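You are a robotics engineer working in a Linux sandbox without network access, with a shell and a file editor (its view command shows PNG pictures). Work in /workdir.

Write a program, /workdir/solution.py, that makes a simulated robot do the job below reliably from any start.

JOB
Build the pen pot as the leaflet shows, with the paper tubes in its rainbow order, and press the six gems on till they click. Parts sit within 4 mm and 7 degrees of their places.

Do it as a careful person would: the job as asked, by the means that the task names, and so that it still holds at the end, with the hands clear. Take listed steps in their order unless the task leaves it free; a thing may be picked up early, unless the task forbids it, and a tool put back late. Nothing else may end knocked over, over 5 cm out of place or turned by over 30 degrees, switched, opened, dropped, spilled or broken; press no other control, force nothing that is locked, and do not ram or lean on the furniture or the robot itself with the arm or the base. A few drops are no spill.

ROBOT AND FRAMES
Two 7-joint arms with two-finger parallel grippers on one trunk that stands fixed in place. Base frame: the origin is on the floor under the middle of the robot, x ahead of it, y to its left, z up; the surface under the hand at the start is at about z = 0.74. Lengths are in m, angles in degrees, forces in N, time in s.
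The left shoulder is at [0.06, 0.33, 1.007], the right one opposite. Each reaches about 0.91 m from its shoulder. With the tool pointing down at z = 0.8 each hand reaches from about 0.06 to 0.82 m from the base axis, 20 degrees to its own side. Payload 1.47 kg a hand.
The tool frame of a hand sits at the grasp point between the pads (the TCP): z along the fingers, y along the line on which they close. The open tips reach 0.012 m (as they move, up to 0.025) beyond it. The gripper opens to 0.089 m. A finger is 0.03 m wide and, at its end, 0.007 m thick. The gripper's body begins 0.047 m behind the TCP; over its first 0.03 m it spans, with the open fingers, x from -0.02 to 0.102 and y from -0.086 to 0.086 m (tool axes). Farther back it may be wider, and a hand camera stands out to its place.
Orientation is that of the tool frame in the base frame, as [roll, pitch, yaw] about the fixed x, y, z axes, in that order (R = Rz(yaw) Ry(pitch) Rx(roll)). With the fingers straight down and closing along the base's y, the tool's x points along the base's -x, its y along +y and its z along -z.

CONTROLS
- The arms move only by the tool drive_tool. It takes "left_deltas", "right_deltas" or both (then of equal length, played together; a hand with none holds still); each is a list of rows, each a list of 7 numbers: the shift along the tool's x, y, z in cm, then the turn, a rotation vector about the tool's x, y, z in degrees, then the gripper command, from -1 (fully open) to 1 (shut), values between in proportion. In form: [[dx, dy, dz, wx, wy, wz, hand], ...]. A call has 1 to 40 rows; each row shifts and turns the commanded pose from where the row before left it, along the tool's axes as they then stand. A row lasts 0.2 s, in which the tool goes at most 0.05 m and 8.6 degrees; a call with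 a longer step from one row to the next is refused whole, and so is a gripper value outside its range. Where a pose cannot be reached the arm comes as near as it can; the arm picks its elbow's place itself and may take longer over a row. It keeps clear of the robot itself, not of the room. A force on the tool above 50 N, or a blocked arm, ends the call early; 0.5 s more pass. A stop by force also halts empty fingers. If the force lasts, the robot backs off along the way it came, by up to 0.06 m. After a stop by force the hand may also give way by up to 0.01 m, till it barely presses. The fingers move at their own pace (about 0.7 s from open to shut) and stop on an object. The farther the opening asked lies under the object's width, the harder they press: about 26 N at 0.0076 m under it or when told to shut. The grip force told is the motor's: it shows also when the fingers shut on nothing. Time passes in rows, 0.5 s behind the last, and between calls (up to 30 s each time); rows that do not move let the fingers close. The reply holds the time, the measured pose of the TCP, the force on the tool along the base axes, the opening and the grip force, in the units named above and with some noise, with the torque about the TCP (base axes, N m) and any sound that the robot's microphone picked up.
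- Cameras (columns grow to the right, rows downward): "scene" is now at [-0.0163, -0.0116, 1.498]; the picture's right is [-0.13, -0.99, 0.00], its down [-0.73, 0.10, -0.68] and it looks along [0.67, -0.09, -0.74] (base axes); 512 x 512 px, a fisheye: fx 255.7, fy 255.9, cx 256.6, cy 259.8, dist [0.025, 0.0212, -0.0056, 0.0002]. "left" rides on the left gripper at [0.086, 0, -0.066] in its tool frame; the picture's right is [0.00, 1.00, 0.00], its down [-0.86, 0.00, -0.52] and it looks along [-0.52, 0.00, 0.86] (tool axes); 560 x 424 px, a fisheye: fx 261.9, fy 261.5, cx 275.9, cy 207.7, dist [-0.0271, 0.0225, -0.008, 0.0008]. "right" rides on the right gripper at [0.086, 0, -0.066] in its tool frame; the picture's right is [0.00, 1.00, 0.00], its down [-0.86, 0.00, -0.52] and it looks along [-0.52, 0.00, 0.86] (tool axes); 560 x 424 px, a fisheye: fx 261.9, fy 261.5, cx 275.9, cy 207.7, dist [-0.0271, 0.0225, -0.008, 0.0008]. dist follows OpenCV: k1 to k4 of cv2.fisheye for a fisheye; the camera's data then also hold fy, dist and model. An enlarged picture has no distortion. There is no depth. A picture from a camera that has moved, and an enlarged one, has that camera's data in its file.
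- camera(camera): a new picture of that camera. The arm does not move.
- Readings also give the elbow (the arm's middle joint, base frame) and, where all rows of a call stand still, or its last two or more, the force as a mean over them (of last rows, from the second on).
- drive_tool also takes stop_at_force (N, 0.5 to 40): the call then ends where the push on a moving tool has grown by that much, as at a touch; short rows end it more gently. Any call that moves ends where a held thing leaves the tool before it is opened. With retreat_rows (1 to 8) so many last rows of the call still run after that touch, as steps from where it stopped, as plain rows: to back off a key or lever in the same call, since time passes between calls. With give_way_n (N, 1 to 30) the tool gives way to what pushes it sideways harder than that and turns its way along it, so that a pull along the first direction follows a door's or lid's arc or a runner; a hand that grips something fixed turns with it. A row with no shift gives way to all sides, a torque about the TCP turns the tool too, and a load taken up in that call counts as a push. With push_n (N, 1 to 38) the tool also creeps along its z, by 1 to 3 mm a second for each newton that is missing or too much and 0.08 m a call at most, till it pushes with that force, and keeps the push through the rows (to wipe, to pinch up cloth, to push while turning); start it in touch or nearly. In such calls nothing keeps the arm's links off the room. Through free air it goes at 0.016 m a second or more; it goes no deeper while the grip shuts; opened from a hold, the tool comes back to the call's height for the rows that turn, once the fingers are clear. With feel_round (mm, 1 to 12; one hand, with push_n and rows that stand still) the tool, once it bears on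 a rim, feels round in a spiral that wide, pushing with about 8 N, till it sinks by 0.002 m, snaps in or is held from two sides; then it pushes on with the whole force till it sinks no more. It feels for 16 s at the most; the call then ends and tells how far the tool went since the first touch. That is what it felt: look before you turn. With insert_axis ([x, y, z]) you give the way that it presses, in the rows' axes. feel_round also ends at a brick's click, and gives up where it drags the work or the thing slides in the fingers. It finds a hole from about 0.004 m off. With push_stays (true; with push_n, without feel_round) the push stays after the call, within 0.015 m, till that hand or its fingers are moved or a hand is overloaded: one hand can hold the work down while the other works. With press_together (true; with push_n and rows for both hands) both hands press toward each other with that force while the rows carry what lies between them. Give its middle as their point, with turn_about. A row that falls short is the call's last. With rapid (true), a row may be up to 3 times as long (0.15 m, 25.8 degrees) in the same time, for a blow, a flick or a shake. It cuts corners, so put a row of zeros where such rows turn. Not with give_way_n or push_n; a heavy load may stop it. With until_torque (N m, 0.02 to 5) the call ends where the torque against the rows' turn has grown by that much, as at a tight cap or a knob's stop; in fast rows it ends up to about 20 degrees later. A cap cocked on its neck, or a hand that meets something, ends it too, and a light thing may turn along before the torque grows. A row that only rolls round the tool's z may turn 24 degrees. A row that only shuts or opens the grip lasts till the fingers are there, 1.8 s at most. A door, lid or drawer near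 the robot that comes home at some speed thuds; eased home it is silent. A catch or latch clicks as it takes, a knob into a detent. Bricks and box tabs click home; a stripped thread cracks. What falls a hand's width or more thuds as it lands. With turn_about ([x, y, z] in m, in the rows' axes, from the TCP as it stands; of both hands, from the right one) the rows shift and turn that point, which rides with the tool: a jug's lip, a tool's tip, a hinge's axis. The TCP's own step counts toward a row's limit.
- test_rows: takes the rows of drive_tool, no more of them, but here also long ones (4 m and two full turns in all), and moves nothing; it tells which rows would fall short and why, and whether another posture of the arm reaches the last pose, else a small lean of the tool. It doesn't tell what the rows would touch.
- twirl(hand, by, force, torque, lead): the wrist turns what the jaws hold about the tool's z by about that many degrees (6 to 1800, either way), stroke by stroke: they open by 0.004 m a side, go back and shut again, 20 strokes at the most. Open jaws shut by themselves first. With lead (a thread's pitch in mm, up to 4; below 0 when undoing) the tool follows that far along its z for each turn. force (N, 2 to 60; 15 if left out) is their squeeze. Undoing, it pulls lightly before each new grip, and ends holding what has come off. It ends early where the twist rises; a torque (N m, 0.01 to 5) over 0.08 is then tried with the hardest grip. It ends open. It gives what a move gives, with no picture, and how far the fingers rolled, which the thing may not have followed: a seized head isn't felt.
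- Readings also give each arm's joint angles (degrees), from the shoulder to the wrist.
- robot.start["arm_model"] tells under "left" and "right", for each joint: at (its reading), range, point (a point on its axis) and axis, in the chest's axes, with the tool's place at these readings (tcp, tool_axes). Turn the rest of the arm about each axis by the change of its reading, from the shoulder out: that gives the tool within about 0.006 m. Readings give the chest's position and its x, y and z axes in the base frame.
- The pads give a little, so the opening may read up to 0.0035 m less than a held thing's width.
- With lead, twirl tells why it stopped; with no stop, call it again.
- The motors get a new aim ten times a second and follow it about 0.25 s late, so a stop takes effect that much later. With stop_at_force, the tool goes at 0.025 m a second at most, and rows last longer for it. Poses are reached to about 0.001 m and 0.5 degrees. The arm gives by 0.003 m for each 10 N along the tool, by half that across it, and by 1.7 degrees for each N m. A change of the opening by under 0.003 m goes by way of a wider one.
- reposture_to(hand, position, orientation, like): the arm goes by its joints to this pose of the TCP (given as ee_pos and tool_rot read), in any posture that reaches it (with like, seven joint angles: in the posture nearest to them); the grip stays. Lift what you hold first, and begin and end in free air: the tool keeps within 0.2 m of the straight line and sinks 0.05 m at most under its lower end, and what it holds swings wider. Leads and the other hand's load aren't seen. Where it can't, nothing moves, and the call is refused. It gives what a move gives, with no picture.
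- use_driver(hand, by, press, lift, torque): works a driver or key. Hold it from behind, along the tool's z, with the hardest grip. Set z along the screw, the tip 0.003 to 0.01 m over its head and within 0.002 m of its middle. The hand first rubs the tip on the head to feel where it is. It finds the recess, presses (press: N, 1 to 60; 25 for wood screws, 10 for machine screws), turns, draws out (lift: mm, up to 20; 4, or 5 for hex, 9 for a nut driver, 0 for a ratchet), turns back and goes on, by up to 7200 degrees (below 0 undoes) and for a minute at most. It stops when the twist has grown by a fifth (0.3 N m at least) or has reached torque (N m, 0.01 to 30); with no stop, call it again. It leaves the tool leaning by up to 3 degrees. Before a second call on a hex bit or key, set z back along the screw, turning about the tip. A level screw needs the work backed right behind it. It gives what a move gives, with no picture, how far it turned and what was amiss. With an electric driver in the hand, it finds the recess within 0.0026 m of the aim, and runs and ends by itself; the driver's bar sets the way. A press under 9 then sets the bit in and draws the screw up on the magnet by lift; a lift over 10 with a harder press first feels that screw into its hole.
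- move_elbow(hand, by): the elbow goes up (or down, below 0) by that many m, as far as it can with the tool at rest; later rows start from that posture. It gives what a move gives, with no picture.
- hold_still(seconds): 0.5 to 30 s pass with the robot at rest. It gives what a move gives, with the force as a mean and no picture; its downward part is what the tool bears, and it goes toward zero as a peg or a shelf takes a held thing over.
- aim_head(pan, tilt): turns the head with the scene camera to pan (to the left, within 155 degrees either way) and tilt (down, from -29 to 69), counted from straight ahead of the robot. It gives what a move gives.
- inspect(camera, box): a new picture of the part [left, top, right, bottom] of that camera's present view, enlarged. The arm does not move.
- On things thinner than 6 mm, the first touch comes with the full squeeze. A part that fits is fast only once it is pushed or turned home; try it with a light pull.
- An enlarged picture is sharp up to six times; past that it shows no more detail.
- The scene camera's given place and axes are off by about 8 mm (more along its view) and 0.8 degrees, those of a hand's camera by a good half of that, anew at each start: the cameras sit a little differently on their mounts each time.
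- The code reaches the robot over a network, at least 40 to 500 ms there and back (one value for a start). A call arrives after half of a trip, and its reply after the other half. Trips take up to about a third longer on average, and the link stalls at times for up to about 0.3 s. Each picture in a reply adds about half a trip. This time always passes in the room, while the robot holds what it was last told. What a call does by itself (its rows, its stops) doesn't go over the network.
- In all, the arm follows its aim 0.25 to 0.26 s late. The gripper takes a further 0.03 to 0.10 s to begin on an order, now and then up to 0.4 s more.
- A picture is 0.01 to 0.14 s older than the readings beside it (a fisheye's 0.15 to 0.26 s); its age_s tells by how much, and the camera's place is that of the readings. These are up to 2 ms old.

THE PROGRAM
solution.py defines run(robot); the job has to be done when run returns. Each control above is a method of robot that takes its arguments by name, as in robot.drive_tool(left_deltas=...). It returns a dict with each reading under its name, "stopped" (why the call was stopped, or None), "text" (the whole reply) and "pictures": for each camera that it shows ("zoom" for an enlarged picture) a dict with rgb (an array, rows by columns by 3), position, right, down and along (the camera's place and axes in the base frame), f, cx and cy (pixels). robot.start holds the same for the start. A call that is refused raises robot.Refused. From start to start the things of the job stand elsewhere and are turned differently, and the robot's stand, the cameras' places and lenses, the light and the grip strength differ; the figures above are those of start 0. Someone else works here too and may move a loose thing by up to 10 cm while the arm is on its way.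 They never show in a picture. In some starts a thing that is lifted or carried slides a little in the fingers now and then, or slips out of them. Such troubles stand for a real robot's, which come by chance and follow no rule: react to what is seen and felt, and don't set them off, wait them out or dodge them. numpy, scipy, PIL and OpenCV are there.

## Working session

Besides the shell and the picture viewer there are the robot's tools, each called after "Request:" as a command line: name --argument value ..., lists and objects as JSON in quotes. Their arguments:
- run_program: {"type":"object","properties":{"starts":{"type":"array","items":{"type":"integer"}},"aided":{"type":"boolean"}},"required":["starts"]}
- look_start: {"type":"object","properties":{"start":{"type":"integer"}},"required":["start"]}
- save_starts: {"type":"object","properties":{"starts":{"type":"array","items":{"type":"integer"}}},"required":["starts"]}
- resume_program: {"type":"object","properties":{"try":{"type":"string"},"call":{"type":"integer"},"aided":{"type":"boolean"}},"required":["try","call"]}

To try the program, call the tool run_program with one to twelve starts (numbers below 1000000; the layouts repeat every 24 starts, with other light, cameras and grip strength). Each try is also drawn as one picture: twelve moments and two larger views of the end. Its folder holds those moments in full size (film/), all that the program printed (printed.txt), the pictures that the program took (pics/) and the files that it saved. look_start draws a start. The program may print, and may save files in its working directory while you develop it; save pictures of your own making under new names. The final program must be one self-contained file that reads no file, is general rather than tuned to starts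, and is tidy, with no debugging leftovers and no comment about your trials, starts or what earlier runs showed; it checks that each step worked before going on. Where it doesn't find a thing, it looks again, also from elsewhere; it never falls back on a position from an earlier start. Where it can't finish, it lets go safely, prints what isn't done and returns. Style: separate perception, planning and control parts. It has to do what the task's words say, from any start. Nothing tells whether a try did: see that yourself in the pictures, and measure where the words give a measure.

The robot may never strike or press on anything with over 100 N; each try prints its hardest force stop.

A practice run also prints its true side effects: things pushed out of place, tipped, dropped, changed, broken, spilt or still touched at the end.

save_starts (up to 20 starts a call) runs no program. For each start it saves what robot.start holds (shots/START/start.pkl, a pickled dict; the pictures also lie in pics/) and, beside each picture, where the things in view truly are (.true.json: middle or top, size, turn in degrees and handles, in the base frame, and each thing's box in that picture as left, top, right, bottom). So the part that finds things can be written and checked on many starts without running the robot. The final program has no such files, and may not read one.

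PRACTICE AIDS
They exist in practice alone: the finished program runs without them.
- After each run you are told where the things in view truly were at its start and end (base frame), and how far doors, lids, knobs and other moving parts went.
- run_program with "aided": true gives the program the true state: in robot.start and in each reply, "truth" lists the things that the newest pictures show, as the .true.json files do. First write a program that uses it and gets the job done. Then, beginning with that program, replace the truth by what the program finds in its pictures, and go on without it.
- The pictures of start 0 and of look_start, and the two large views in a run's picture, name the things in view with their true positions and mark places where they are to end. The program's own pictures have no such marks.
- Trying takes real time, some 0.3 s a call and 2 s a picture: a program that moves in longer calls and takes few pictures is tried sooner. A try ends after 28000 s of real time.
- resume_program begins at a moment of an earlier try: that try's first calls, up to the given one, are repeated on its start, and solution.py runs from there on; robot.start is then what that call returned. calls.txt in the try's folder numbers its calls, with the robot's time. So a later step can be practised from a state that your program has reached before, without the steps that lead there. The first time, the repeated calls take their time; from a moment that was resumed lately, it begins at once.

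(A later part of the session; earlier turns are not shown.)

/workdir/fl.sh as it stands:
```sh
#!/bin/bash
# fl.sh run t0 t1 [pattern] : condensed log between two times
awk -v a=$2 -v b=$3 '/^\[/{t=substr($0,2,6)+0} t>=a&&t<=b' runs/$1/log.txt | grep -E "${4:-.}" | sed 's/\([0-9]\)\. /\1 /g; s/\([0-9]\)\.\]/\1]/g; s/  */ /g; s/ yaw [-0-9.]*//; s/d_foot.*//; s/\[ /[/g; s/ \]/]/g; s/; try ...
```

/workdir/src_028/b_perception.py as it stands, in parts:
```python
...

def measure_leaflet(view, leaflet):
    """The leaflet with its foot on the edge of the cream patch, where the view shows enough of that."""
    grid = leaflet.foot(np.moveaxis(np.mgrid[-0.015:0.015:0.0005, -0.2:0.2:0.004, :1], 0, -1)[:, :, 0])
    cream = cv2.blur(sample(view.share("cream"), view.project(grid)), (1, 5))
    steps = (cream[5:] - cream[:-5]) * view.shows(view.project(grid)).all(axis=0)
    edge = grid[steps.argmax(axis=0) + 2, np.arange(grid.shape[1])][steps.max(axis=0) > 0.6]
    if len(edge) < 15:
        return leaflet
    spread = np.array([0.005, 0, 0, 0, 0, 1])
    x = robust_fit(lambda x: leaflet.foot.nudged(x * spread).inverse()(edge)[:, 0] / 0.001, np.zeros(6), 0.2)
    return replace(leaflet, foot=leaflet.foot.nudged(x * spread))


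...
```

Request:
run_program --starts '[8,1,7,9]'

```text
start 8: the program ran to its end; ended at 952 s after 449 calls; force stops 0; side effects: none; picture: runs/028_start8/film.png
truly, at the start (base frame, m): paper tube middle [0.54, 0.25, 0.795], turned -90.0 degrees; paper tube middle [0.54, -0.095, 0.795], turned -90.0 degrees; paper tube middle [0.61, 0.185, 0.795], turned -90.0 degrees; paper tube middle [0.61, -0.16, 0.795], turned -90.0 degrees; paper tube middle [0.61, 0.315, 0.795], turned -90.0 degrees; paper tube middle [0.54, -0.225, 0.795], turned -90.0 degrees; paper tube middle [0.61, -0.095, 0.795], turned -90.0 degrees; paper tube middle [0.61, 0.25, 0.795], turned -90.0 degrees; paper tube middle [0.54, -0.16, 0.795], turned -90.0 degrees; paper tube middle [0.54, 0.185, 0.795], turned -90.0 degrees; paper tube middle [0.61, -0.225, 0.795], turned -90.0 degrees; paper tube middle [0.54, 0.315, 0.795], turned -90.0 degrees; card liner middle [0.439, 0.292, 0.795], turned 124.0 degrees; stud collar middle [0.395, -0.011, 0.76], turned 38.0 degrees; press-on gem middle [0.579, -0.177, 0.754], turned -140.0 degrees; press-on gem middle [0.644, -0.026, 0.754], turned 20.0 degrees
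truly, at the end (base frame, m): paper tube middle [0.545, 0.075, 0.808], turned -70.0 degrees; paper tube middle [0.559, 0.02, 0.808], turned -74.0 degrees; paper tube middle [0.519, 0.061, 0.807], turned -105.0 degrees; paper tube middle [0.574, 0.046, 0.807], turned -73.0 degrees; paper tube middle [0.518, 0.03, 0.807], turned -108.0 degrees; paper tube middle [0.56, 0.072, 0.807], turned -73.0 degrees; paper tube middle [0.544, 0.016, 0.808], turned -72.0 degrees; paper tube middle [0.529, 0.071, 0.807], turned -86.0 degrees; paper tube middle [0.57, 0.03, 0.807], turned -73.0 degrees; paper tube middle [0.514, 0.045, 0.807], turned -105.0 degrees; paper tube middle [0.571, 0.06, 0.807], turned -72.0 degrees; paper tube middle [0.53, 0.02, 0.808], turned -108.0 degrees; card liner middle [0.544, 0.046, 0.807], turned 124.0 degrees; stud collar middle [0.545, 0.047, 0.856], turned 30.0 degrees; press-on gem middle [0.572, 0.063, 0.869], turned -65.0 degrees; press-on gem middle [0.572, 0.032, 0.869], turned 5.0 degrees
794s step 19 the gem sits badly in the fingers
952s step 20 The pen pot is built.

start 1: the program ran to its end; ended at 800 s after 457 calls; force stops 0; side effects: none; picture: runs/028_start1/film.png
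truly, at the start (base frame, m): paper tube middle [0.64, 0.15, 0.795], turned -90.0 degrees; paper tube middle [0.64, -0.195, 0.795], turned -90.0 degrees; paper tube middle [0.71, 0.085, 0.795], turned -90.0 degrees; paper tube middle [0.71, -0.26, 0.795], turned -90.0 degrees; paper tube middle [0.71, 0.215, 0.795], turned -90.0 degrees; paper tube middle [0.64, -0.325, 0.795], turned -90.0 degrees; paper tube middle [0.71, -0.195, 0.795], turned -90.0 degrees; paper tube middle [0.71, 0.15, 0.795], turned -90.0 degrees; paper tube middle [0.64, -0.26, 0.795], turned -90.0 degrees; paper tube middle [0.64, 0.085, 0.795], turned -90.0 degrees; paper tube middle [0.71, -0.325, 0.795], turned -90.0 degrees; paper tube middle [0.64, 0.215, 0.795], turned -90.0 degrees; card liner middle [0.658, 0.299, 0.795], turned 9.0 degrees; stud collar middle [0.51, 0.224, 0.76], turned -80.0 degrees; press-on gem middle [0.547, 0.005, 0.754], turned -35.0 degrees; press-on gem middle [0.538, -0.027, 0.754], turned -94.0 degrees
truly, at the end (base frame, m): paper tube middle [0.645, -0.024, 0.807], turned -94.0 degrees; paper tube middle [0.66, -0.08, 0.807], turned -91.0 degrees; paper tube middle [0.619, -0.039, 0.807], turned -91.0 degrees; paper tube middle [0.675, -0.054, 0.807], turned -89.0 degrees; paper tube middle [0.619, -0.069, 0.807], turned -103.0 degrees; paper tube middle [0.66, -0.028, 0.807], turned -80.0 degrees; paper tube middle [0.645, -0.084, 0.807], turned -87.0 degrees; paper tube middle [0.63, -0.028, 0.807], turned -86.0 degrees; paper tube middle [0.671, -0.069, 0.807], turned -92.0 degrees; paper tube middle [0.615, -0.054, 0.807], turned -107.0 degrees; paper tube middle [0.67, -0.04, 0.808], turned -92.0 degrees; paper tube middle [0.63, -0.08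, 0.807], turned -96.0 degrees; card liner middle [0.645, -0.056, 0.807], turned 12.0 degrees; stud collar middle [0.646, -0.053, 0.856], turned -31.0 degrees; press-on gem middle [0.646, -0.021, 0.869], turned -126.0 degrees; press-on gem middle [0.618, -0.068, 0.869], turned -64.0 degrees
430s step 13 the collar is not where it was seen
475s step 13 the collar is not where it was seen
522s step 13 the collar is not where it was seen
800s step 20 The pen pot is built.

start 7: the program ran to its end; ended at 862 s after 480 calls; force stops 0; side effects: none; picture: runs/028_start7/film.png
truly, at the start (base frame, m): paper tube middle [0.54, 0.15, 0.795], turned -90.0 degrees; paper tube middle [0.54, -0.195, 0.795], turned -90.0 degrees; paper tube middle [0.61, 0.085, 0.795], turned -90.0 degrees; paper tube middle [0.61, -0.26, 0.795], turned -90.0 degrees; paper tube middle [0.61, 0.215, 0.795], turned -90.0 degrees; paper tube middle [0.54, -0.325, 0.795], turned -90.0 degrees; paper tube middle [0.61, -0.195, 0.795], turned -90.0 degrees; paper tube middle [0.61, 0.15, 0.795], turned -90.0 degrees; paper tube middle [0.54, -0.26, 0.795], turned -90.0 degrees; paper tube middle [0.54, 0.085, 0.795], turned -90.0 degrees; paper tube middle [0.61, -0.325, 0.795], turned -90.0 degrees; paper tube middle [0.54, 0.215, 0.795], turned -90.0 degrees; card liner middle [0.444, 0.142, 0.795], turned 66.0 degrees; stud collar middle [0.456, 0.271, 0.76], turned -18.0 degrees; press-on gem middle [0.328, -0.124, 0.746], turned 115.0 degrees; press-on gem middle [0.527, -0.144, 0.754], turned -84.0 degrees
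truly, at the end (base frame, m): paper tube middle [0.545, -0.085, 0.807], turned -72.0 degrees; paper tube middle [0.56, -0.081, 0.807], turned -70.0 degrees; paper tube middle [0.519, -0.04, 0.807], turned -108.0 degrees; paper tube middle [0.515, -0.055, 0.807], turned -92.0 degrees; paper tube middle [0.519, -0.07, 0.808], turned -89.0 degrees; paper tube middle [0.56, -0.029, 0.807], turned -71.0 degrees; paper tube middle [0.545, -0.025, 0.807], turned -72.0 degrees; paper tube middle [0.53, -0.029, 0.807], turned -105.0 degrees; paper tube middle [0.571, -0.07, 0.807], turned -121.0 degrees; paper tube middle [0.574, -0.055, 0.808], turned -105.0 degrees; paper tube middle [0.571, -0.04, 0.807], turned -70.0 degrees; paper tube middle [0.53, -0.081, 0.807], turned -109.0 degrees; card liner middle [0.544, -0.055, 0.807], turned 67.0 degrees; stud collar middle [0.545, -0.055, 0.856], turned -32.0 degrees; press-on gem middle [0.546, -0.024, 0.869], turned 72.0 degrees; press-on gem middle [0.519, -0.039, 0.869], turned -9.0 degrees
159s step 2 the yellow tube slipped out of the fingers
582s step 13 the collar is not where it was seen
862s step 20 The pen pot is built.

start 9: the program ran to its end; ended at 829 s after 466 calls; force stops 0; side effects: none; picture: runs/028_start9/film.png
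truly, at the start (base frame, m): paper tube middle [0.69, 0.25, 0.795], turned -90.0 degrees; paper tube middle [0.69, -0.095, 0.795], turned -90.0 degrees; paper tube middle [0.76, 0.185, 0.795], turned -90.0 degrees; paper tube middle [0.76, -0.16, 0.795], turned -90.0 degrees; paper tube middle [0.76, 0.315, 0.795], turned -90.0 degrees; paper tube middle [0.69, -0.225, 0.795], turned -90.0 degrees; paper tube middle [0.76, -0.095, 0.795], turned -90.0 degrees; paper tube middle [0.76, 0.25, 0.795], turned -90.0 degrees; paper tube middle [0.69, -0.16, 0.795], turned -90.0 degrees; paper tube middle [0.69, 0.185, 0.795], turned -90.0 degrees; paper tube middle [0.76, -0.225, 0.795], turned -90.0 degrees; paper tube middle [0.69, 0.315, 0.795], turned -90.0 degrees; card liner middle [0.542, 0.171, 0.795], turned -99.0 degrees; stud collar middle [0.713, 0.4, 0.76], turned 89.0 degrees; press-on gem middle [0.548, -0.029, 0.754], turned 103.0 degrees; press-on gem middle [0.602, -0.206, 0.754], turned -158.0 degrees
truly, at the end (base frame, m): paper tube middle [0.694, 0.015, 0.808], turned -91.0 degrees; paper tube middle [0.71, 0.019, 0.807], turned -58.0 degrees; paper tube middle [0.669, 0.06, 0.807], turned -79.0 degrees; paper tube middle [0.665, 0.045, 0.808], turned -90.0 degrees; paper tube middle [0.721, 0.06, 0.807], turned -74.0 degrees; paper tube middle [0.68, 0.02, 0.808], turned -86.0 degrees; paper tube middle [0.695, 0.075, 0.807], turned -89.0 degrees; paper tube middle [0.68, 0.071, 0.807], turned -78.0 degrees; paper tube middle [0.721, 0.03, 0.807], turned -114.0 degrees; paper tube middle [0.725, 0.045, 0.807], turned -98.0 degrees; paper tube middle [0.669, 0.031, 0.808], turned -73.0 degrees; paper tube middle [0.71, 0.071, 0.808], turned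 -104.0 degrees; card liner middle [0.697, 0.045, 0.807], turned -90.0 degrees; stud collar middle [0.697, 0.047, 0.856], turned 88.0 degrees; press-on gem middle [0.724, 0.031, 0.869], turned 87.0 degrees; press-on gem middle [0.669, 0.032, 0.87], turned -144.0 degrees
545s step 13 the collar slipped out of the fingers
829s step 20 The pen pot is built.
```

```bash
cd /workdir && cp -r src src_028 && for k in 8 1 7 9; do echo == $k; grep -E '!!|trying again|>>' runs/028_start$k/log.txt | grep -v 'heard' | grep -v 'force on the tool changed' | cut -c1-170 | head -20; done
```

```text
== 8
the gem sits badly in the fingers; trying again
== 1
the collar is not where it was seen; trying again
the collar is not where it was seen; trying again
the collar is not where it was seen; trying again
== 7
the yellow tube slipped out of the fingers; trying again
the collar is not where it was seen; trying again
== 9
[ 420.0 #240]    !! travel off 5.2 elbow gap 318
[ 500.0 #288]    !! travel off 5.0 elbow gap 903
[ 544.9 #314]    >> ['stopped in row 15 (left hand): the held thing left the tool; the commanded ']
the collar slipped out of the fingers; trying again
```

View /workdir/runs/028_start8/film.png

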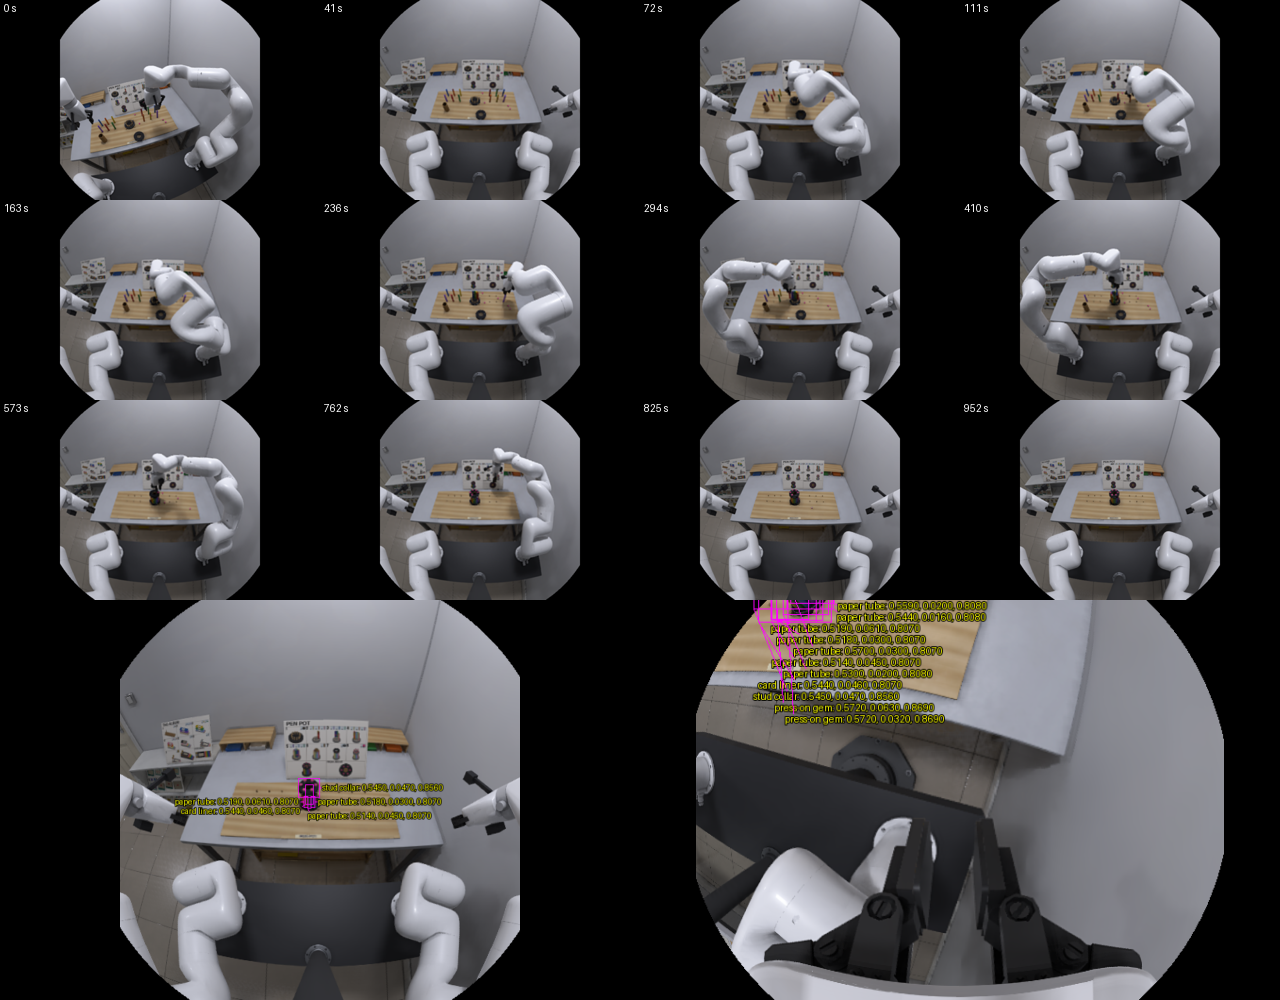

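```bash
cd /workdir && ./fl.sh 028_start1 375 600
```

```text
[376 #216] guarded from [3.2 0.7 88.7] to [0.9 0.8 -0.5] F [-0.2, -0.2, 0.3] twist 7
[380 #219] guarded from [-0.1 0.2 13.9] to [-0.5 -0.6 -0.8] F [0.1, 0.4, -0.3] twist 6
[383 #222] v59 at purple tube foot[629 -80.9 762] top[630 -81.2 857] tilt 0.5 sc 0.82 d_top[0.5 -0.7 2.4] 
[383 #222] STEP 12 liner foot[660 295 747] top[660 295 841] tilt 0.0 sc 0.86
[388 #225] v60 notice 8 
[388 #225] plan 0.0s picks 224 left cost 0.5 tool tilt 12 twist -27 direct
[391 #227] v61 sight liner foot[657 299 747] top[657 299 841] tilt 0.0 sc 0.94 d_top[-3.1 1.5 -0] 
[395 #229] took left twist -27 lean 12 open 0.0422 direct
[399 #231] v62 held liner foot[644 -55.2 877] top[644 -55.1 971] tilt 0.1 sc 0.96 d_top[-0.2 -0.1 0] 
[405 #233] guarded from [-0.1 -0 85.2] to [0.6 -0.4 1.2] F [-0.1, -0.1, 0.5] twist 4
[408 #236] v63 at liner foot[643 -55.3 759] top[644 -56.3 853] tilt 0.7 sc 0.79 d_top[-0.7 -1.5 -0.5] 
[408 #236] STEP 13 collar foot[503 214 747] top[503 214 766] tilt 0.0 sc 0.99
[413 #238] v64 notice 7 NEW collar[511 223]:1.00 GONE collar[503 214]:0.99
[413 #238] plan 0.2s picks 675 left cost 2.7 tool tilt 6 twist -20 direct
[417 #240] v65 sight None 
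[430 #247] v68 fallen x3 collar foot[572 227 743] top[575 226 762] tilt 10.5 sc 0.51 d_top[64.3 2.7 -4.4] 
the collar is not where it was seen
[444 #253] v69 at collar foot[646 -54.3 843] top[646 -54.3 862] tilt 0.6 sc 0.38 d_top[1.1 0.5 0.1] 
[452 #262] v70 notice 7 NEW collar[452 -59]:0.13 
[452 #262] STEP 13 collar foot[452 -59 739] top[452 -59 758] tilt 0.0 sc 0.13
[457 #264] v71 notice 6 GONE collar[452 -59]:0.13
[457 #264] plan 0.1s picks 390 right cost 1.3 tool tilt 0 twist -8 direct
[461 #266] v72 sight None 
[475 #273] v75 fallen x3 None 
the collar is not where it was seen
[488 #279] v76 at collar foot[646 -54.6 843] top[646 -54.6 862] tilt 0.5 sc 0.39 d_top[1.1 0.2 0.1] 
[495 #288] v77 notice 6 
[497 #293] v78 notice 6 
[502 #295] v79 notice 7 NEW collar[621 -458]:0.08 
[502 #295] STEP 13 collar foot[621 -458 739] top[621 -458 758] tilt 0.0 sc 0.08
[504 #297] v80 notice 6 GONE collar[621 -458]:0.08
[504 #297] plan 0.1s picks 187 right cost 1.3 tool tilt 6 twist 16 direct
[507 #299] v81 sight None 
[521 #306] v84 fallen x3 None 
the collar is not where it was seen
[536 #312] v85 at collar foot[646 -54.8 843] top[646 -54.7 862] tilt 0.3 sc 0.38 d_top[1.1 0.1 -0.4] 
[543 #321] v86 notice 6 
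[545 #326] v87 notice 6 
[550 #328] v88 notice 6 
[552 #330] v89 notice 6 
[555 #332] v90 notice 6 
[558 #334] v91 notice 6 
[565 #339] v92 notice 7 NEW collar[572 221]:0.58 
[565 #339] STEP 13 collar foot[572 221 747] top[572 221 766] tilt 0.0 sc 0.58
[569 #341] v93 notice 7 NEW collar[577 227]:1.00 GONE collar[572 221]:0.58
[569 #341] plan 0.1s picks 550 left cost 2.2 tool tilt 6 twist -21 direct
[574 #344] v94 sight collar foot[575 227 747] top[575 227 766] tilt 0.0 sc 0.84 d_top[-2.1 0.1 0] 
[578 #346] took left twist -22 lean 6 open 0.0321 direct
[584 #350] v95 held collar foot[646 -55.5 877] top[646 -55.5 896] tilt 0.9 sc 0.74 d_top[0 -1 0] 
[592 #355] guarded from [-0.5 0.1 17] to [0.7 0.2 1] F [-0.8, -0.2, 2.1] twist 52
[594 #358] v96 at collar foot[644 -54.1 843] top[644 -54.1 862] tilt 0.7 sc 0.85 d_top[-0.5 0.6 -0.1] 
[594 #358] STEP 14 gem foot[594 -384 747] top[594 -384 760] tilt 0.0 sc 1.00
```

```bash
cd /workdir && ./fl.sh 028_start7 150 260; echo; ./fl.sh 028_start7 555 640
```

```text
[156 #86] took right twist 22 lean 6 open 0.0142 direct
[159 #87] >> ['heard: thud', ' 11 (right hand): the held thing left the tool; the commanded']
the yellow tube slipped out of the fingers
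[168 #93] v26 at yellow tube foot[567 -70.6 759] top[567 -70.5 854] tilt 0.1 sc 0.36 d_top[-3.2 -0.9 -0.8] 
[168 #94] v27 at yellow tube foot[517 -42.8 760] top[518 -43.9 855] tilt 0.7 sc 0.16 d_top[-1.4 -3.7 0.1] 
[174 #102] v28 notice 18 NEW yellow tube[546 -116]:0.45 GONE yellow tube[623 -92]L:0.59
[174 #102] STEP 2 yellow tube foot[546 -116 748] top[546 -116 843] tilt 0.0 sc 0.45
[183 #104] v29 notice 18 NEW yellow tube[625 -91.2]L:0.80 GONE yellow tube[546 -116]:0.45
[195 #110] v32 fallen x3 yellow tube foot[630 -44.5 754] top[620 -139 754] tilt 90.0 sc 0.95 d_top[-8.7 -95.1 -0.4] 
[195 #110] plan 0.5s picks 362 right cost 8.8 tool tilt 18 twist 54 to tilts [0, 180]
[214 #115] took right twist 54 lean -18 open 0.0136 ASIDE
[218 #117] v33 held yellow tube foot[426 -57.1 972] top[426 -57.9 877] tilt 179 sc 0.96 d_top[0.5 -1.1 0.1] 
[224 #119] >> [' 15 (right hand): touch
[224 #119] guarded from [-0.3 -0.1 33.3] to [0.6 -0.3 7.6] F [0.0, 0.4, 0.9] twist 71
[227 #122] v34 sight yellow tube foot[425 -54.8 748] top[425 -55 843] tilt 0.2 sc 0.97 d_top[-0.3 0.7 0.4] 
[227 #122] STEP 2 yellow tube foot[425 -54.8 748] top[425 -55 843] tilt 0.2 sc 0.97
[234 #125] v35 notice 18 
[234 #125] plan 0.0s picks 484 right cost 0.3 tool tilt 12 twist 38 direct
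[237 #127] v36 sight yellow tube foot[424 -54.8 748] top[425 -55.1 843] tilt 0.2 sc 1.00 d_top[1.1 -0.6 0] 
[241 #129] took right twist 39 lean 12 open 0.0147 direct
[244 #131] v37 held yellow tube foot[581 -75.8 879] top[581 -76.4 974] tilt 0.5 sc 0.93 d_top[0.1 -0.5 0.5] 
[249 #132] guarded from [-0.3 0.2 90.3] to [1.1 -1.5 -1.6] F [-0.1, 0.2, 0.8] twist 19
[255 #136] guarded from [0.2 0.4 13.1] to [0.2 -0 1] F [-0.3, 0.2, 0.9] twist 18
[258 #139] v38 at yellow tube foot[571 -68.4 762] top[571 -68.7 857] tilt 0.2 sc 0.98 d_top[0.6 0.9 2.2] 
[258 #139] STEP 3 green tube foot[541 86 748] top[541 86 843] tilt 0.0 sc 1.00

[557 #313] guarded from [0 -0.3 86.2] to [-1.5 0.2 0.5] F [-0.5, -0.6, 0.8] twist 9
[559 #316] v78 at liner foot[543 -54.7 759] top[543 -55 853] tilt 0.3 sc 0.76 d_top[-1.4 -0.2 -0.5] 
[559 #316] STEP 13 collar foot[458 271 748] top[458 271 767] tilt 0.0 sc 0.95
[565 #319] v79 notice 7 
[565 #319] plan 0.1s picks 650 left cost 1.5 tool tilt 0 twist -25 direct
[569 #321] v80 sight None 
[581 #328] v83 fallen x3 None 
the collar is not where it was seen
[596 #334] v84 at collar foot[547 -55.3 843] top[547 -55.3 862] tilt 0.1 sc 0.37 d_top[2.1 -0.5 -0.2] 
[602 #342] v85 notice 7 NEW collar[554 280]:0.99 
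[602 #342] STEP 13 collar foot[554 280 748] top[554 280 767] tilt 0.0 sc 0.99
[607 #344] v86 notice 7 
[607 #344] plan 0.1s picks 529 left cost 1.3 tool tilt 6 twist -27 direct
[611 #346] v87 sight collar foot[553 277 748] top[553 277 767] tilt 0.0 sc 0.81 d_top[-1.8 -0.2 0] 
[615 #348] took left twist -27 lean 6 open 0.0315 direct
[619 #350] v88 held collar foot[545 -55.7 875] top[545 -55.6 894] tilt 0.5 sc 0.81 d_top[-0.5 -0.8 -0] 
[624 #352] guarded from [-0.3 -0 17.6] to [0.4 -0.1 1.1] F [0.1, -0.1, 1.4] twist -6
[626 #355] v89 at collar foot[545 -55.7 844] top[544 -55.6 863] tilt 0.8 sc 0.86 d_top[-0.3 -0.7 -0] 
[626 #355] STEP 14 gem foot[424 46.6 748] top[424 46.6 760] tilt 0.0 sc 0.80
```

```bash
cd /workdir && ./fl.sh 028_start8 640 960 | grep -v guarded | grep -v heard; echo; ./fl.sh 028_start9 530 640 | grep -v guarded
```

```text
[648 #317] v83 notice 3 
[648 #317] plan 0.0s picks 293 right cost 1.4 tool tilt 0 twist 22 direct
[653 #319] v84 sight gem foot[459 -277 747] top[459 -277 760] tilt 0.0 sc 0.87 d_top[0.2 0 0] 
[659 #322] took right twist 23 lean 0 open 0.0143 direct
[663 #324] v85 held gem foot[546 75.1 893] top[546 75.1 906] tilt 0.6 sc 0.87 d_top[0 -0.2 -0.1] 
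[663 #325] v86 fit_outline collar foot[544 45.9 843] top[544 45.8 862] tilt 0.5 sc 0.86 d_top[0.4 0 -0.2] 
[675 #331] v87 at gem foot[546 78.4 863] top[546 78.2 875] tilt 1.3 sc 0.84 d_top[1.6 0.9 0.6] 
[675 #331] STEP 18 gem foot[525 -45.7 747] top[525 -45.7 760] tilt 0.0 sc 0.86
[690 #336] v88 notice 2 
[690 #336] plan 0.0s picks 58 left cost 3.0 tool tilt 18 twist -51 direct
[695 #339] v89 sight gem foot[525 -45.5 747] top[525 -45.5 760] tilt 0.0 sc 0.94 d_top[0.3 0.6 0] 
[700 #341] took left twist -51 lean -18 open 0.0138 direct
[705 #343] v90 held gem foot[517 62.1 897] top[517 62.1 909] tilt 0.3 sc 0.82 d_top[0.1 -0.1 0.1] 
[705 #344] v91 fit_outline collar foot[545 47 843] top[545 47 862] tilt 0.5 sc 0.86 d_top[1.1 1.2 -0] 
[716 #350] v92 at gem foot[516 63.3 862] top[517 63.3 874] tilt 1.2 sc 0.87 d_top[-1.6 -0.3 0.3] 
[716 #350] STEP 19 gem foot[697 -193 739] top[697 -193 752] tilt 0.0 sc 0.15
[727 #355] v93 notice 0 GONE gem[697 -193]:0.15
[727 #355] plan 0.1s picks 4 left cost 12.4 tool tilt 48 twist 40 to tilts [0]
[740 #360] v94 sight None 
[761 #371] v97 fallen x3 gem foot[706 -190 752] top[700 -194 741] tilt 145 sc 0.90 d_top[2.8 -0.1 -10.1] 
[761 #371] plan 0.9s picks 3 right cost 19.6 tool tilt 0 twist 168 to tilts [75, 90, 100]
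[786 #376] took right twist 168 lean 0 open 0.0147 ASIDE
[793 #380] v98 held gem foot[465 -107 901] top[462 -98.5 893] tilt 130 sc 0.57 d_top[0 -0.4 -9] 
the gem sits badly in the fingers
[796 #382] v99 held gem foot[466 -108 907] top[464 -99.6 899] tilt 130 sc 0.57 d_top[0 -0 -0.1] 
[804 #384] >> [' 17 (right hand): touch
[824 #400] v100 notice 1 NEW gem[465 -107]:0.44 GONE gem[465 -104]L:0.57
[824 #400] STEP 19 gem foot[465 -107 747] top[465 -107 760] tilt 0.0 sc 0.44
[834 #402] v101 notice 1 
[834 #402] plan 0.4s picks 404 left cost 3.0 tool tilt 0 twist 17 direct
[839 #404] v102 sight None 
[859 #413] v105 fallen x3 gem foot[468 -115 754] top[466 -103 754] tilt 89.8 sc 0.91 d_top[-0.4 2.8 -5.1] 
[859 #413] plan 1.2s picks 2524 right cost 1.7 tool tilt 6 twist 70 to tilts [0, 15, 30]
[891 #418] took right twist 70 lean -6 open 0.0144 ASIDE
[897 #422] v106 held gem foot[465 -108 900] top[463 -102 911] tilt 30.4 sc 0.94 d_top[0.2 -0.4 -0.1] 
[903 #424] >> [' 15 (right hand): touch
[906 #427] v107 sight gem foot[465 -108 747] top[465 -108 760] tilt 0.0 sc 0.65 d_top[0.7 -4.7 -2.5] 
[906 #427] STEP 19 gem foot[465 -108 747] top[465 -108 760] tilt 0.0 sc 0.65
[919 #432] v108 notice 1 
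[919 #432] plan 0.4s picks 408 left cost 3.1 tool tilt 0 twist 17 direct
[925 #434] v109 sight gem foot[465 -108 747] top[465 -108 760] tilt 0.0 sc 0.92 d_top[-0.5 -0.2 0] 
[930 #436] took left twist 17 lean -0 open 0.0145 direct
[933 #438] v110 held gem foot[517 30.1 896] top[517 30.2 909] tilt 0.6 sc 0.90 d_top[-0 -0 -0.1] 
[933 #439] v111 fit_outline collar foot[545 47.4 843] top[544 47.4 862] tilt 0.4 sc 0.83 d_top[-0.5 0.4 0.4] 
[945 #446] v112 at gem foot[517 31.8 863] top[517 31.5 875] tilt 1.3 sc 0.85 d_top[0.1 -1 0.5] 
The pen pot is built.
[952 #449] end

[531 #308] v70 notice 7 
[531 #308] plan 0.2s picks 376 left cost 2.8 tool tilt 12 twist -19 direct
[534 #310] v71 sight collar foot[712 400 748] top[712 400 767] tilt 0.0 sc 0.82 d_top[-2 1 0] 
[540 #313] took left twist -19 lean 12 open 0.0316 direct
[544 #314] >> [' 15 (left hand): the held thing left the tool; the commanded ']
the collar slipped out of the fingers
[553 #320] v72 at collar foot[698 44.9 843] top[698 45 862] tilt 0.2 sc 0.37 d_top[3.3 -0.2 -0.7] 
[562 #329] v73 notice 7 NEW collar[705 128]:0.79 
[562 #329] STEP 13 collar foot[705 128 748] top[705 128 767] tilt 0.0 sc 0.79
[567 #331] v74 notice 7 
[567 #331] plan 0.0s picks 96 left cost 3.1 tool tilt 18 twist -30 direct
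[570 #333] v75 sight None 
[577 #338] v77 fallen x2 collar foot[703 126 755] top[703 129 773] tilt 8.7 sc 0.89 d_top[-1.8 0.4 6.4] 
[577 #338] plan 0.1s picks 158 left cost 3.5 tool tilt 9 twist 77 direct
[591 #344] took left twist 77 lean -8 open 0.0328 direct
[593 #346] v78 held collar foot[695 43.2 879] top[695 43.2 898] tilt 0.9 sc 0.80 d_top[1.1 -0.1 0.1] 
[602 #353] v79 at collar foot[695 46 844] top[695 45.8 863] tilt 0.7 sc 0.85 d_top[0.2 0.6 0.3] 
[602 #353] STEP 14 gem foot[615 144 748] top[615 144 760] tilt 0.0 sc 0.66
[619 #355] v80 notice 6 
[619 #355] plan 0.0s picks 236 left cost 1.0 tool tilt 12 twist 48 direct
[623 #357] v81 sight gem foot[614 146 748] top[614 146 760] tilt 0.0 sc 0.94 d_top[-0.6 -0.2 0] 
[627 #359] took left twist 48 lean 12 open 0.0144 direct
[631 #361] v82 held gem foot[694 15.8 898] top[694 15.8 911] tilt 0.6 sc 0.90 d_top[-0 0.1 0.2] 
[631 #362] v83 fit_outline collar foot[695 46 844] top[695 45.9 863] tilt 0.7 sc 0.65 d_top[0.3 0.1 -0.1] 
```

```bash
cd /workdir && awk 'length>120{print FILENAME":"FNR": "length": "$0}' src/*.py; cat drop.py; cat ed.py; python -m pyflakes lib.py 2>&1 | head; python -m pycodestyle --version 2>&1 | head -1
```

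```text
src/c_planning.py:282: 121:     room = min(bench.off_wall(wrist_of(side, tool)) - ARM_ROOM, bench.off_wall(tool(hand_corners(opening))).min() - 0.02)
src/c_planning.py:318: 124:                   turn(UP, np.interp(s, (0, 1), bearings)) @ first @ turn(leaning, s)) for s in np.arange(1, count) / count]
src/c_planning.py:573: 124:             cost, goal = self.judge.best_goal(move.side, move.pick, gripped(move.pick, self.part), goals, limit - move.cost)
src/d_control.py:86: 124:         return View(rgb, self.pose @ self.mount, picture["f"], (picture["cx"], picture["cy"]), self.pose).tinted(self.gains)
src/d_control.py:93: 122:         return [[*map(float, 100 * shift), *map(float, spin / count), 1 - 2 * self.asked / WIDE_OPEN] for shift in shifts]
src/d_control.py:105: 122:             stopped = self.rig.call("drive_tool", **{self.side + "_deltas": rows[first:first + 40]}, **options)["stopped"]
src/e_job.py:169: 122:             if not examined and apart(before.middle, after.middle) < 0.005 and before.pose.axis @ after.pose.axis > 0.996:

# ---- development: let parts go on purpose, to practise the recovery ----
RNG = np.random.default_rng()
ODDS = {TUBE: 0.2, LINER: 0.6, COLLAR: 0.7, GEM: 0.35}
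DROPS = Counter()
_carry, _drive = Builder.carry, Arm.drive
def carry(self, arm, goals, *a):
    kind = arm.load.kind
    STATE['drop'] = goals[0].p[2] > self.bench.mat + 0.02 and goals[0].tilt < 10 and DROPS[kind] < {TUBE: 3, GEM: 3, COLLAR: 2}.get(kind, 1) and RNG.random() < ODDS[kind]
    return _carry(self, arm, goals, *a)
Builder.carry = carry
def drive(self, poses, pace, **options):
    if not (STATE.get('drop') and self.load): return _drive(self, poses, pace, **options)
    STATE['drop'] = False; DROPS[self.load.kind] += 1
    rows = [row for pose in poses for row in self.rows_to(pose, pace)][:38]
    j = int(RNG.integers(len(rows) // 4, len(rows) - 1)); self.asked = HOLDS[self.load.kind].wide
    for row in rows[j:]: row[6] = 1 - 2 * self.asked / WIDE_OPEN
    self.rig.call("drive_tool", **{self.side + "_deltas": rows[:j + 3]})
    self.aim = self.pose; self.parked = False
    print(_t(), f'DROPPED {self.load} in row {j}/{len(rows)} near', (self.held.pose.p - STATE['b'].bench.base.p) * 1000)
    return "the held thing left the tool"
Arm.drive = drive
def sub(p,*pairs):
    p='src/'+p if not p.startswith(('src','dev')) else p
    s=open(p).read()
    for a,b in pairs:
        assert s.count(a)==1,(p,a,s.count(a))
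        s=s.replace(a,b)
    open(p,'w').write(s)
def between(p,a,b,new):
    p='src/'+p if not p.startswith(('src','dev')) else p
    s=open(p).read(); i=s.index(a); j=s.index(b,i) if b else len(s)
    open(p,'w').write(s[:i]+new+s[j:])
python3.13: No module named pyflakes
python3.13: No module named pycodestyle
```

```bash
cd /workdir && grep -H -E 'slipped out' runs/0[0-2]*/printed.txt | sed 's/runs.//; s/.printed.txt//' | grep -v -E '^02[35]' | cut -c1-110 | tail -30; ls runs/028_start7 runs/028_start7/pics | head -30; head -20 runs/028_start7/calls.txt | cut -c1-200
```

```text
019_start3:the gem slipped out of the fingers; trying again
020_start0:216s step 6 the red tube slipped out of the fingers
020_start10:113s step 2 the yellow tube slipped out of the fingers
020_start2:377s step 12 the liner slipped out of the fingers
022_start4:243s step 5 the purple tube slipped out of the fingers
028_start7:159s step 2 the yellow tube slipped out of the fingers
028_start9:545s step 13 the collar slipped out of the fingers
runs/028_start7:
calls.txt
film
film.png
joints.pkl
log.txt
pics
printed.txt
solution.py
states.pkl
views.pkl

runs/028_start7/pics:
000_left.json
000_left.png
000_right.json
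000_right.png
000_scene.json
000_scene.png
006_scene.json
006_scene.png
007_zoom.json
007_zoom.png
008_zoom.json
008_zoom.png
009_zoom.json
009_zoom.png
012_zoom.json
012_zoom.png
014_zoom.json
1 3.0 s reposture_to
2 4.3 s move_elbow
3 7.2 s reposture_to
4 8.4 s aim_head
5 8.5 s camera
6 8.7 s inspect
7 8.9 s inspect
8 9.1 s inspect
9 16.1 s drive_tool
10 16.2 s inspect
11 18.3 s drive_tool
12 18.4 s inspect
13 21.4 s drive_tool
14 21.5 s inspect
15 25.6 s drive_tool
16 25.7 s inspect
17 30.1 s drive_tool
18 30.2 s inspect
19 31.3 s drive_tool
20 32.4 s drive_tool
```

```bash
cd /workdir && for r in runs/02[135]_start*; do echo "== $r $(tail -1 $r/printed.txt | cut -c1-80)"; grep -E 'DROPPED|fallen x|measure_fallen' $r/log.txt | sed 's/  */ /g; s/d_top.*//; s/ yaw [-0-9.]*//; s/measure_//; s/top\[[^]]*\]//' | cut -c1-110 | awk '/DROPPED/{print; n=0; next} n++<1'; done
```

```text
== runs/021_start9 every row is in reach
== runs/023_start1 801s step 20 The pen pot is built.
[ 73.7 #39] DROPPED red tube in row 6/9 near [ 1.1 -42. 127.2]
[ 190.3 #109] DROPPED green tube in row 9/12 near [ 41.4 -1. 130.1]
[ 486.1 #288] DROPPED collar in row 5/14 near [-65.3 139. 130.2]
[ 609.4 #356] DROPPED gem in row 6/14 near [ 64.9 -85.2 148.5]
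[ 654.5 #381] v99 fallen x3 None 
== runs/023_start3 1725s step 20 The pen pot is built.
[ 72.3 #39] DROPPED red tube in row 7/9 near [ 0.4 -43.1 125.1]
[ 110.6 #63] v20 fallen x3 red tube foot[733. -4.1 725.4]  tilt 18.2 sc 0.27 
[ 224.2 #122] DROPPED red tube in row 11/13 near [ -3.8 -42.9 124.4]
[ 269.8 #149] v38 fallen x3 red tube foot[706.3 -31. 712.8]  tilt 17.9 sc 0.25 
[ 509.2 #268] DROPPED red tube in row 4/11 near [-32.9 15.1 129.1]
[ 630.5 #339] DROPPED green tube in row 7/10 near [ 43.8 0.1 130.9]
[ 667.0 #361] v84 fallen x3 green tube foot[747.5 84.5 754. ]  tilt 89.8 sc 0.96 
== runs/023_start7 1970s step 14 Not done: gem, gem, gem, gem, gem, gem
[ 150.8 #85] DROPPED yellow tube in row 9/11 near [ 37.1 -20.9 129.2]
[ 423.3 #248] DROPPED green tube in row 7/12 near [-44. -1.4 128.3]
[ 538.5 #320] DROPPED liner in row 9/12 near [ -1.5 -0.4 130.4]
[ 578.9 #347] v84 fallen x3 liner foot[481. 80.6 769.2]  tilt 89.8 sc 0.66 
[1305.9 #648] DROPPED gem in row 7/12 near [ 1.4 -33.7 150. ]
[1346.9 #673] v164 fallen x3 gem foot[490.5 -27.1 748.5]  tilt 1.4 sc 0.81 
[1406.5 #693] DROPPED gem in row 6/14 near [-35.5 68.8 140.6]
[1542.2 #777] v191 fallen x3 None 
[1682.7 #847] DROPPED gem in row 5/12 near [-31.1 39.4 143.5]
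== runs/023_start8 1777s step 13 Not done: collar, gem, gem, gem, gem, gem, gem
[ 234.6 #115] DROPPED purple tube in row 6/14 near [ 10.8 -79.8 128. ]
[ 275.8 #137] DROPPED purple tube in row 6/12 near [ 17.4 74.2 130.9]
[ 503.1 #256] DROPPED purple tube in row 7/11 near [-21.9 -35.2 130.7]
[ 538.1 #278] v71 fallen x3 purple tube foot[479.3 33. 754.5]  tilt 70.1 sc 0.95 
[ 637.8 #319] DROPPED liner in row 7/13 near [-13.8 34.4 128.6]
[ 674.9 #341] v85 fallen x3 liner foot[499.4 185.6 767. ]  tilt 89.4 sc 0.58 
[ 765.7 #376] DROPPED collar in row 8/11 near [ -0.2 -0.6 129. ]
== runs/025_start10 878s step 20 The pen pot is built.
[ 301.3 #164] DROPPED yellow tube in row 3/11 near [ -3. 98.6 129.5]
[ 583.9 #317] DROPPED gem in row 9/17 near [ 96.1 -23.8 149. ]
[ 618.2 #338] DROPPED gem in row 4/14 near [ 91.6 -83.5 148.4]
[ 660.5 #362] v93 fallen x3 gem foot[ 661.4 -201.8 754.9]  tilt 89.5 sc 0.88 
[ 712.5 #384] DROPPED gem in row 1/5 near [-117.6 -5.5 148.7]
== runs/025_start31 2099s step 19 Not done: gem
[ 159.1 #89] DROPPED yellow tube in row 2/11 near [ 1.7 -169.4 127.5]
[ 385.9 #225] v56 fallen x3 yellow tube foot[ 573.4 -357.3 753.3]  tilt 89.6 sc 0.82 
[ 627.7 #360] DROPPED collar in row 9/15 near [ -9.4 36.4 129.1]
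[ 738.9 #422] v103 fallen x3 None 
[ 958.7 #542] DROPPED gem in row 8/12 near [-27.7 14.5 148.7]
[ 987.5 #562] DROPPED gem in row 8/14 near [-50.5 -17.4 150.7]
[1021.4 #584] DROPPED gem in row 7/12 near [-24.5 15. 149.1]
[1058.6 #609] v144 fallen x3 gem foot[481.8 4.9 755.1]  tilt 89.7 sc 0.87 
== runs/025_start32 1811s step 18 Not done: gem, gem
[ 264.1 #121] DROPPED purple tube in row 9/16 near [ 82.9 -0.4 128.4]
[ 306.0 #144] DROPPED purple tube in row 3/12 near [ 3.9 192.9 129.7]
[ 346.0 #166] v45 fallen x2 purple tube foot[542.1 308.1 755. ]  tilt 89.7 sc 0.84 
[ 538.2 #246] DROPPED orange tube in row 1/4 near [ 64.4 205. 128.9]
[ 709.2 #335] v85 fallen x3 purple tube foot[611.3 -31.8 754.2]  tilt 89.8 sc 0.91 
[ 892.0 #414] DROPPED gem in row 9/15 near [ -5.4 -66.3 148.9]
[ 938.2 #436] DROPPED gem in row 1/5 near [ 35. -221.2 135.8]
[ 983.9 #457] DROPPED gem in row 7/15 near [ -32.3 -141. 143.8]
[1187.7 #555] v132 fallen x3 gem foot[686.3 -42.2 740.2]  tilt 3.8 sc 0.79 
== runs/025_start9 1159s step 11 Not done: green tube, liner, collar, gem, gem, gem, gem, gem, gem
[ 204.4 #111] DROPPED green tube in row 10/12 near [ 42.5 -2.6 130.6]
[ 309.9 #175] DROPPED purple tube in row 7/12 near [ 22.6 37.2 134.7]
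[ 349.0 #200] DROPPED purple tube in row 6/9 near [ 23.1 38.3 130.2]
[ 413.6 #242] v58 fallen x3 None grep: runs/021_start9/log.txt: No such file or directory
```

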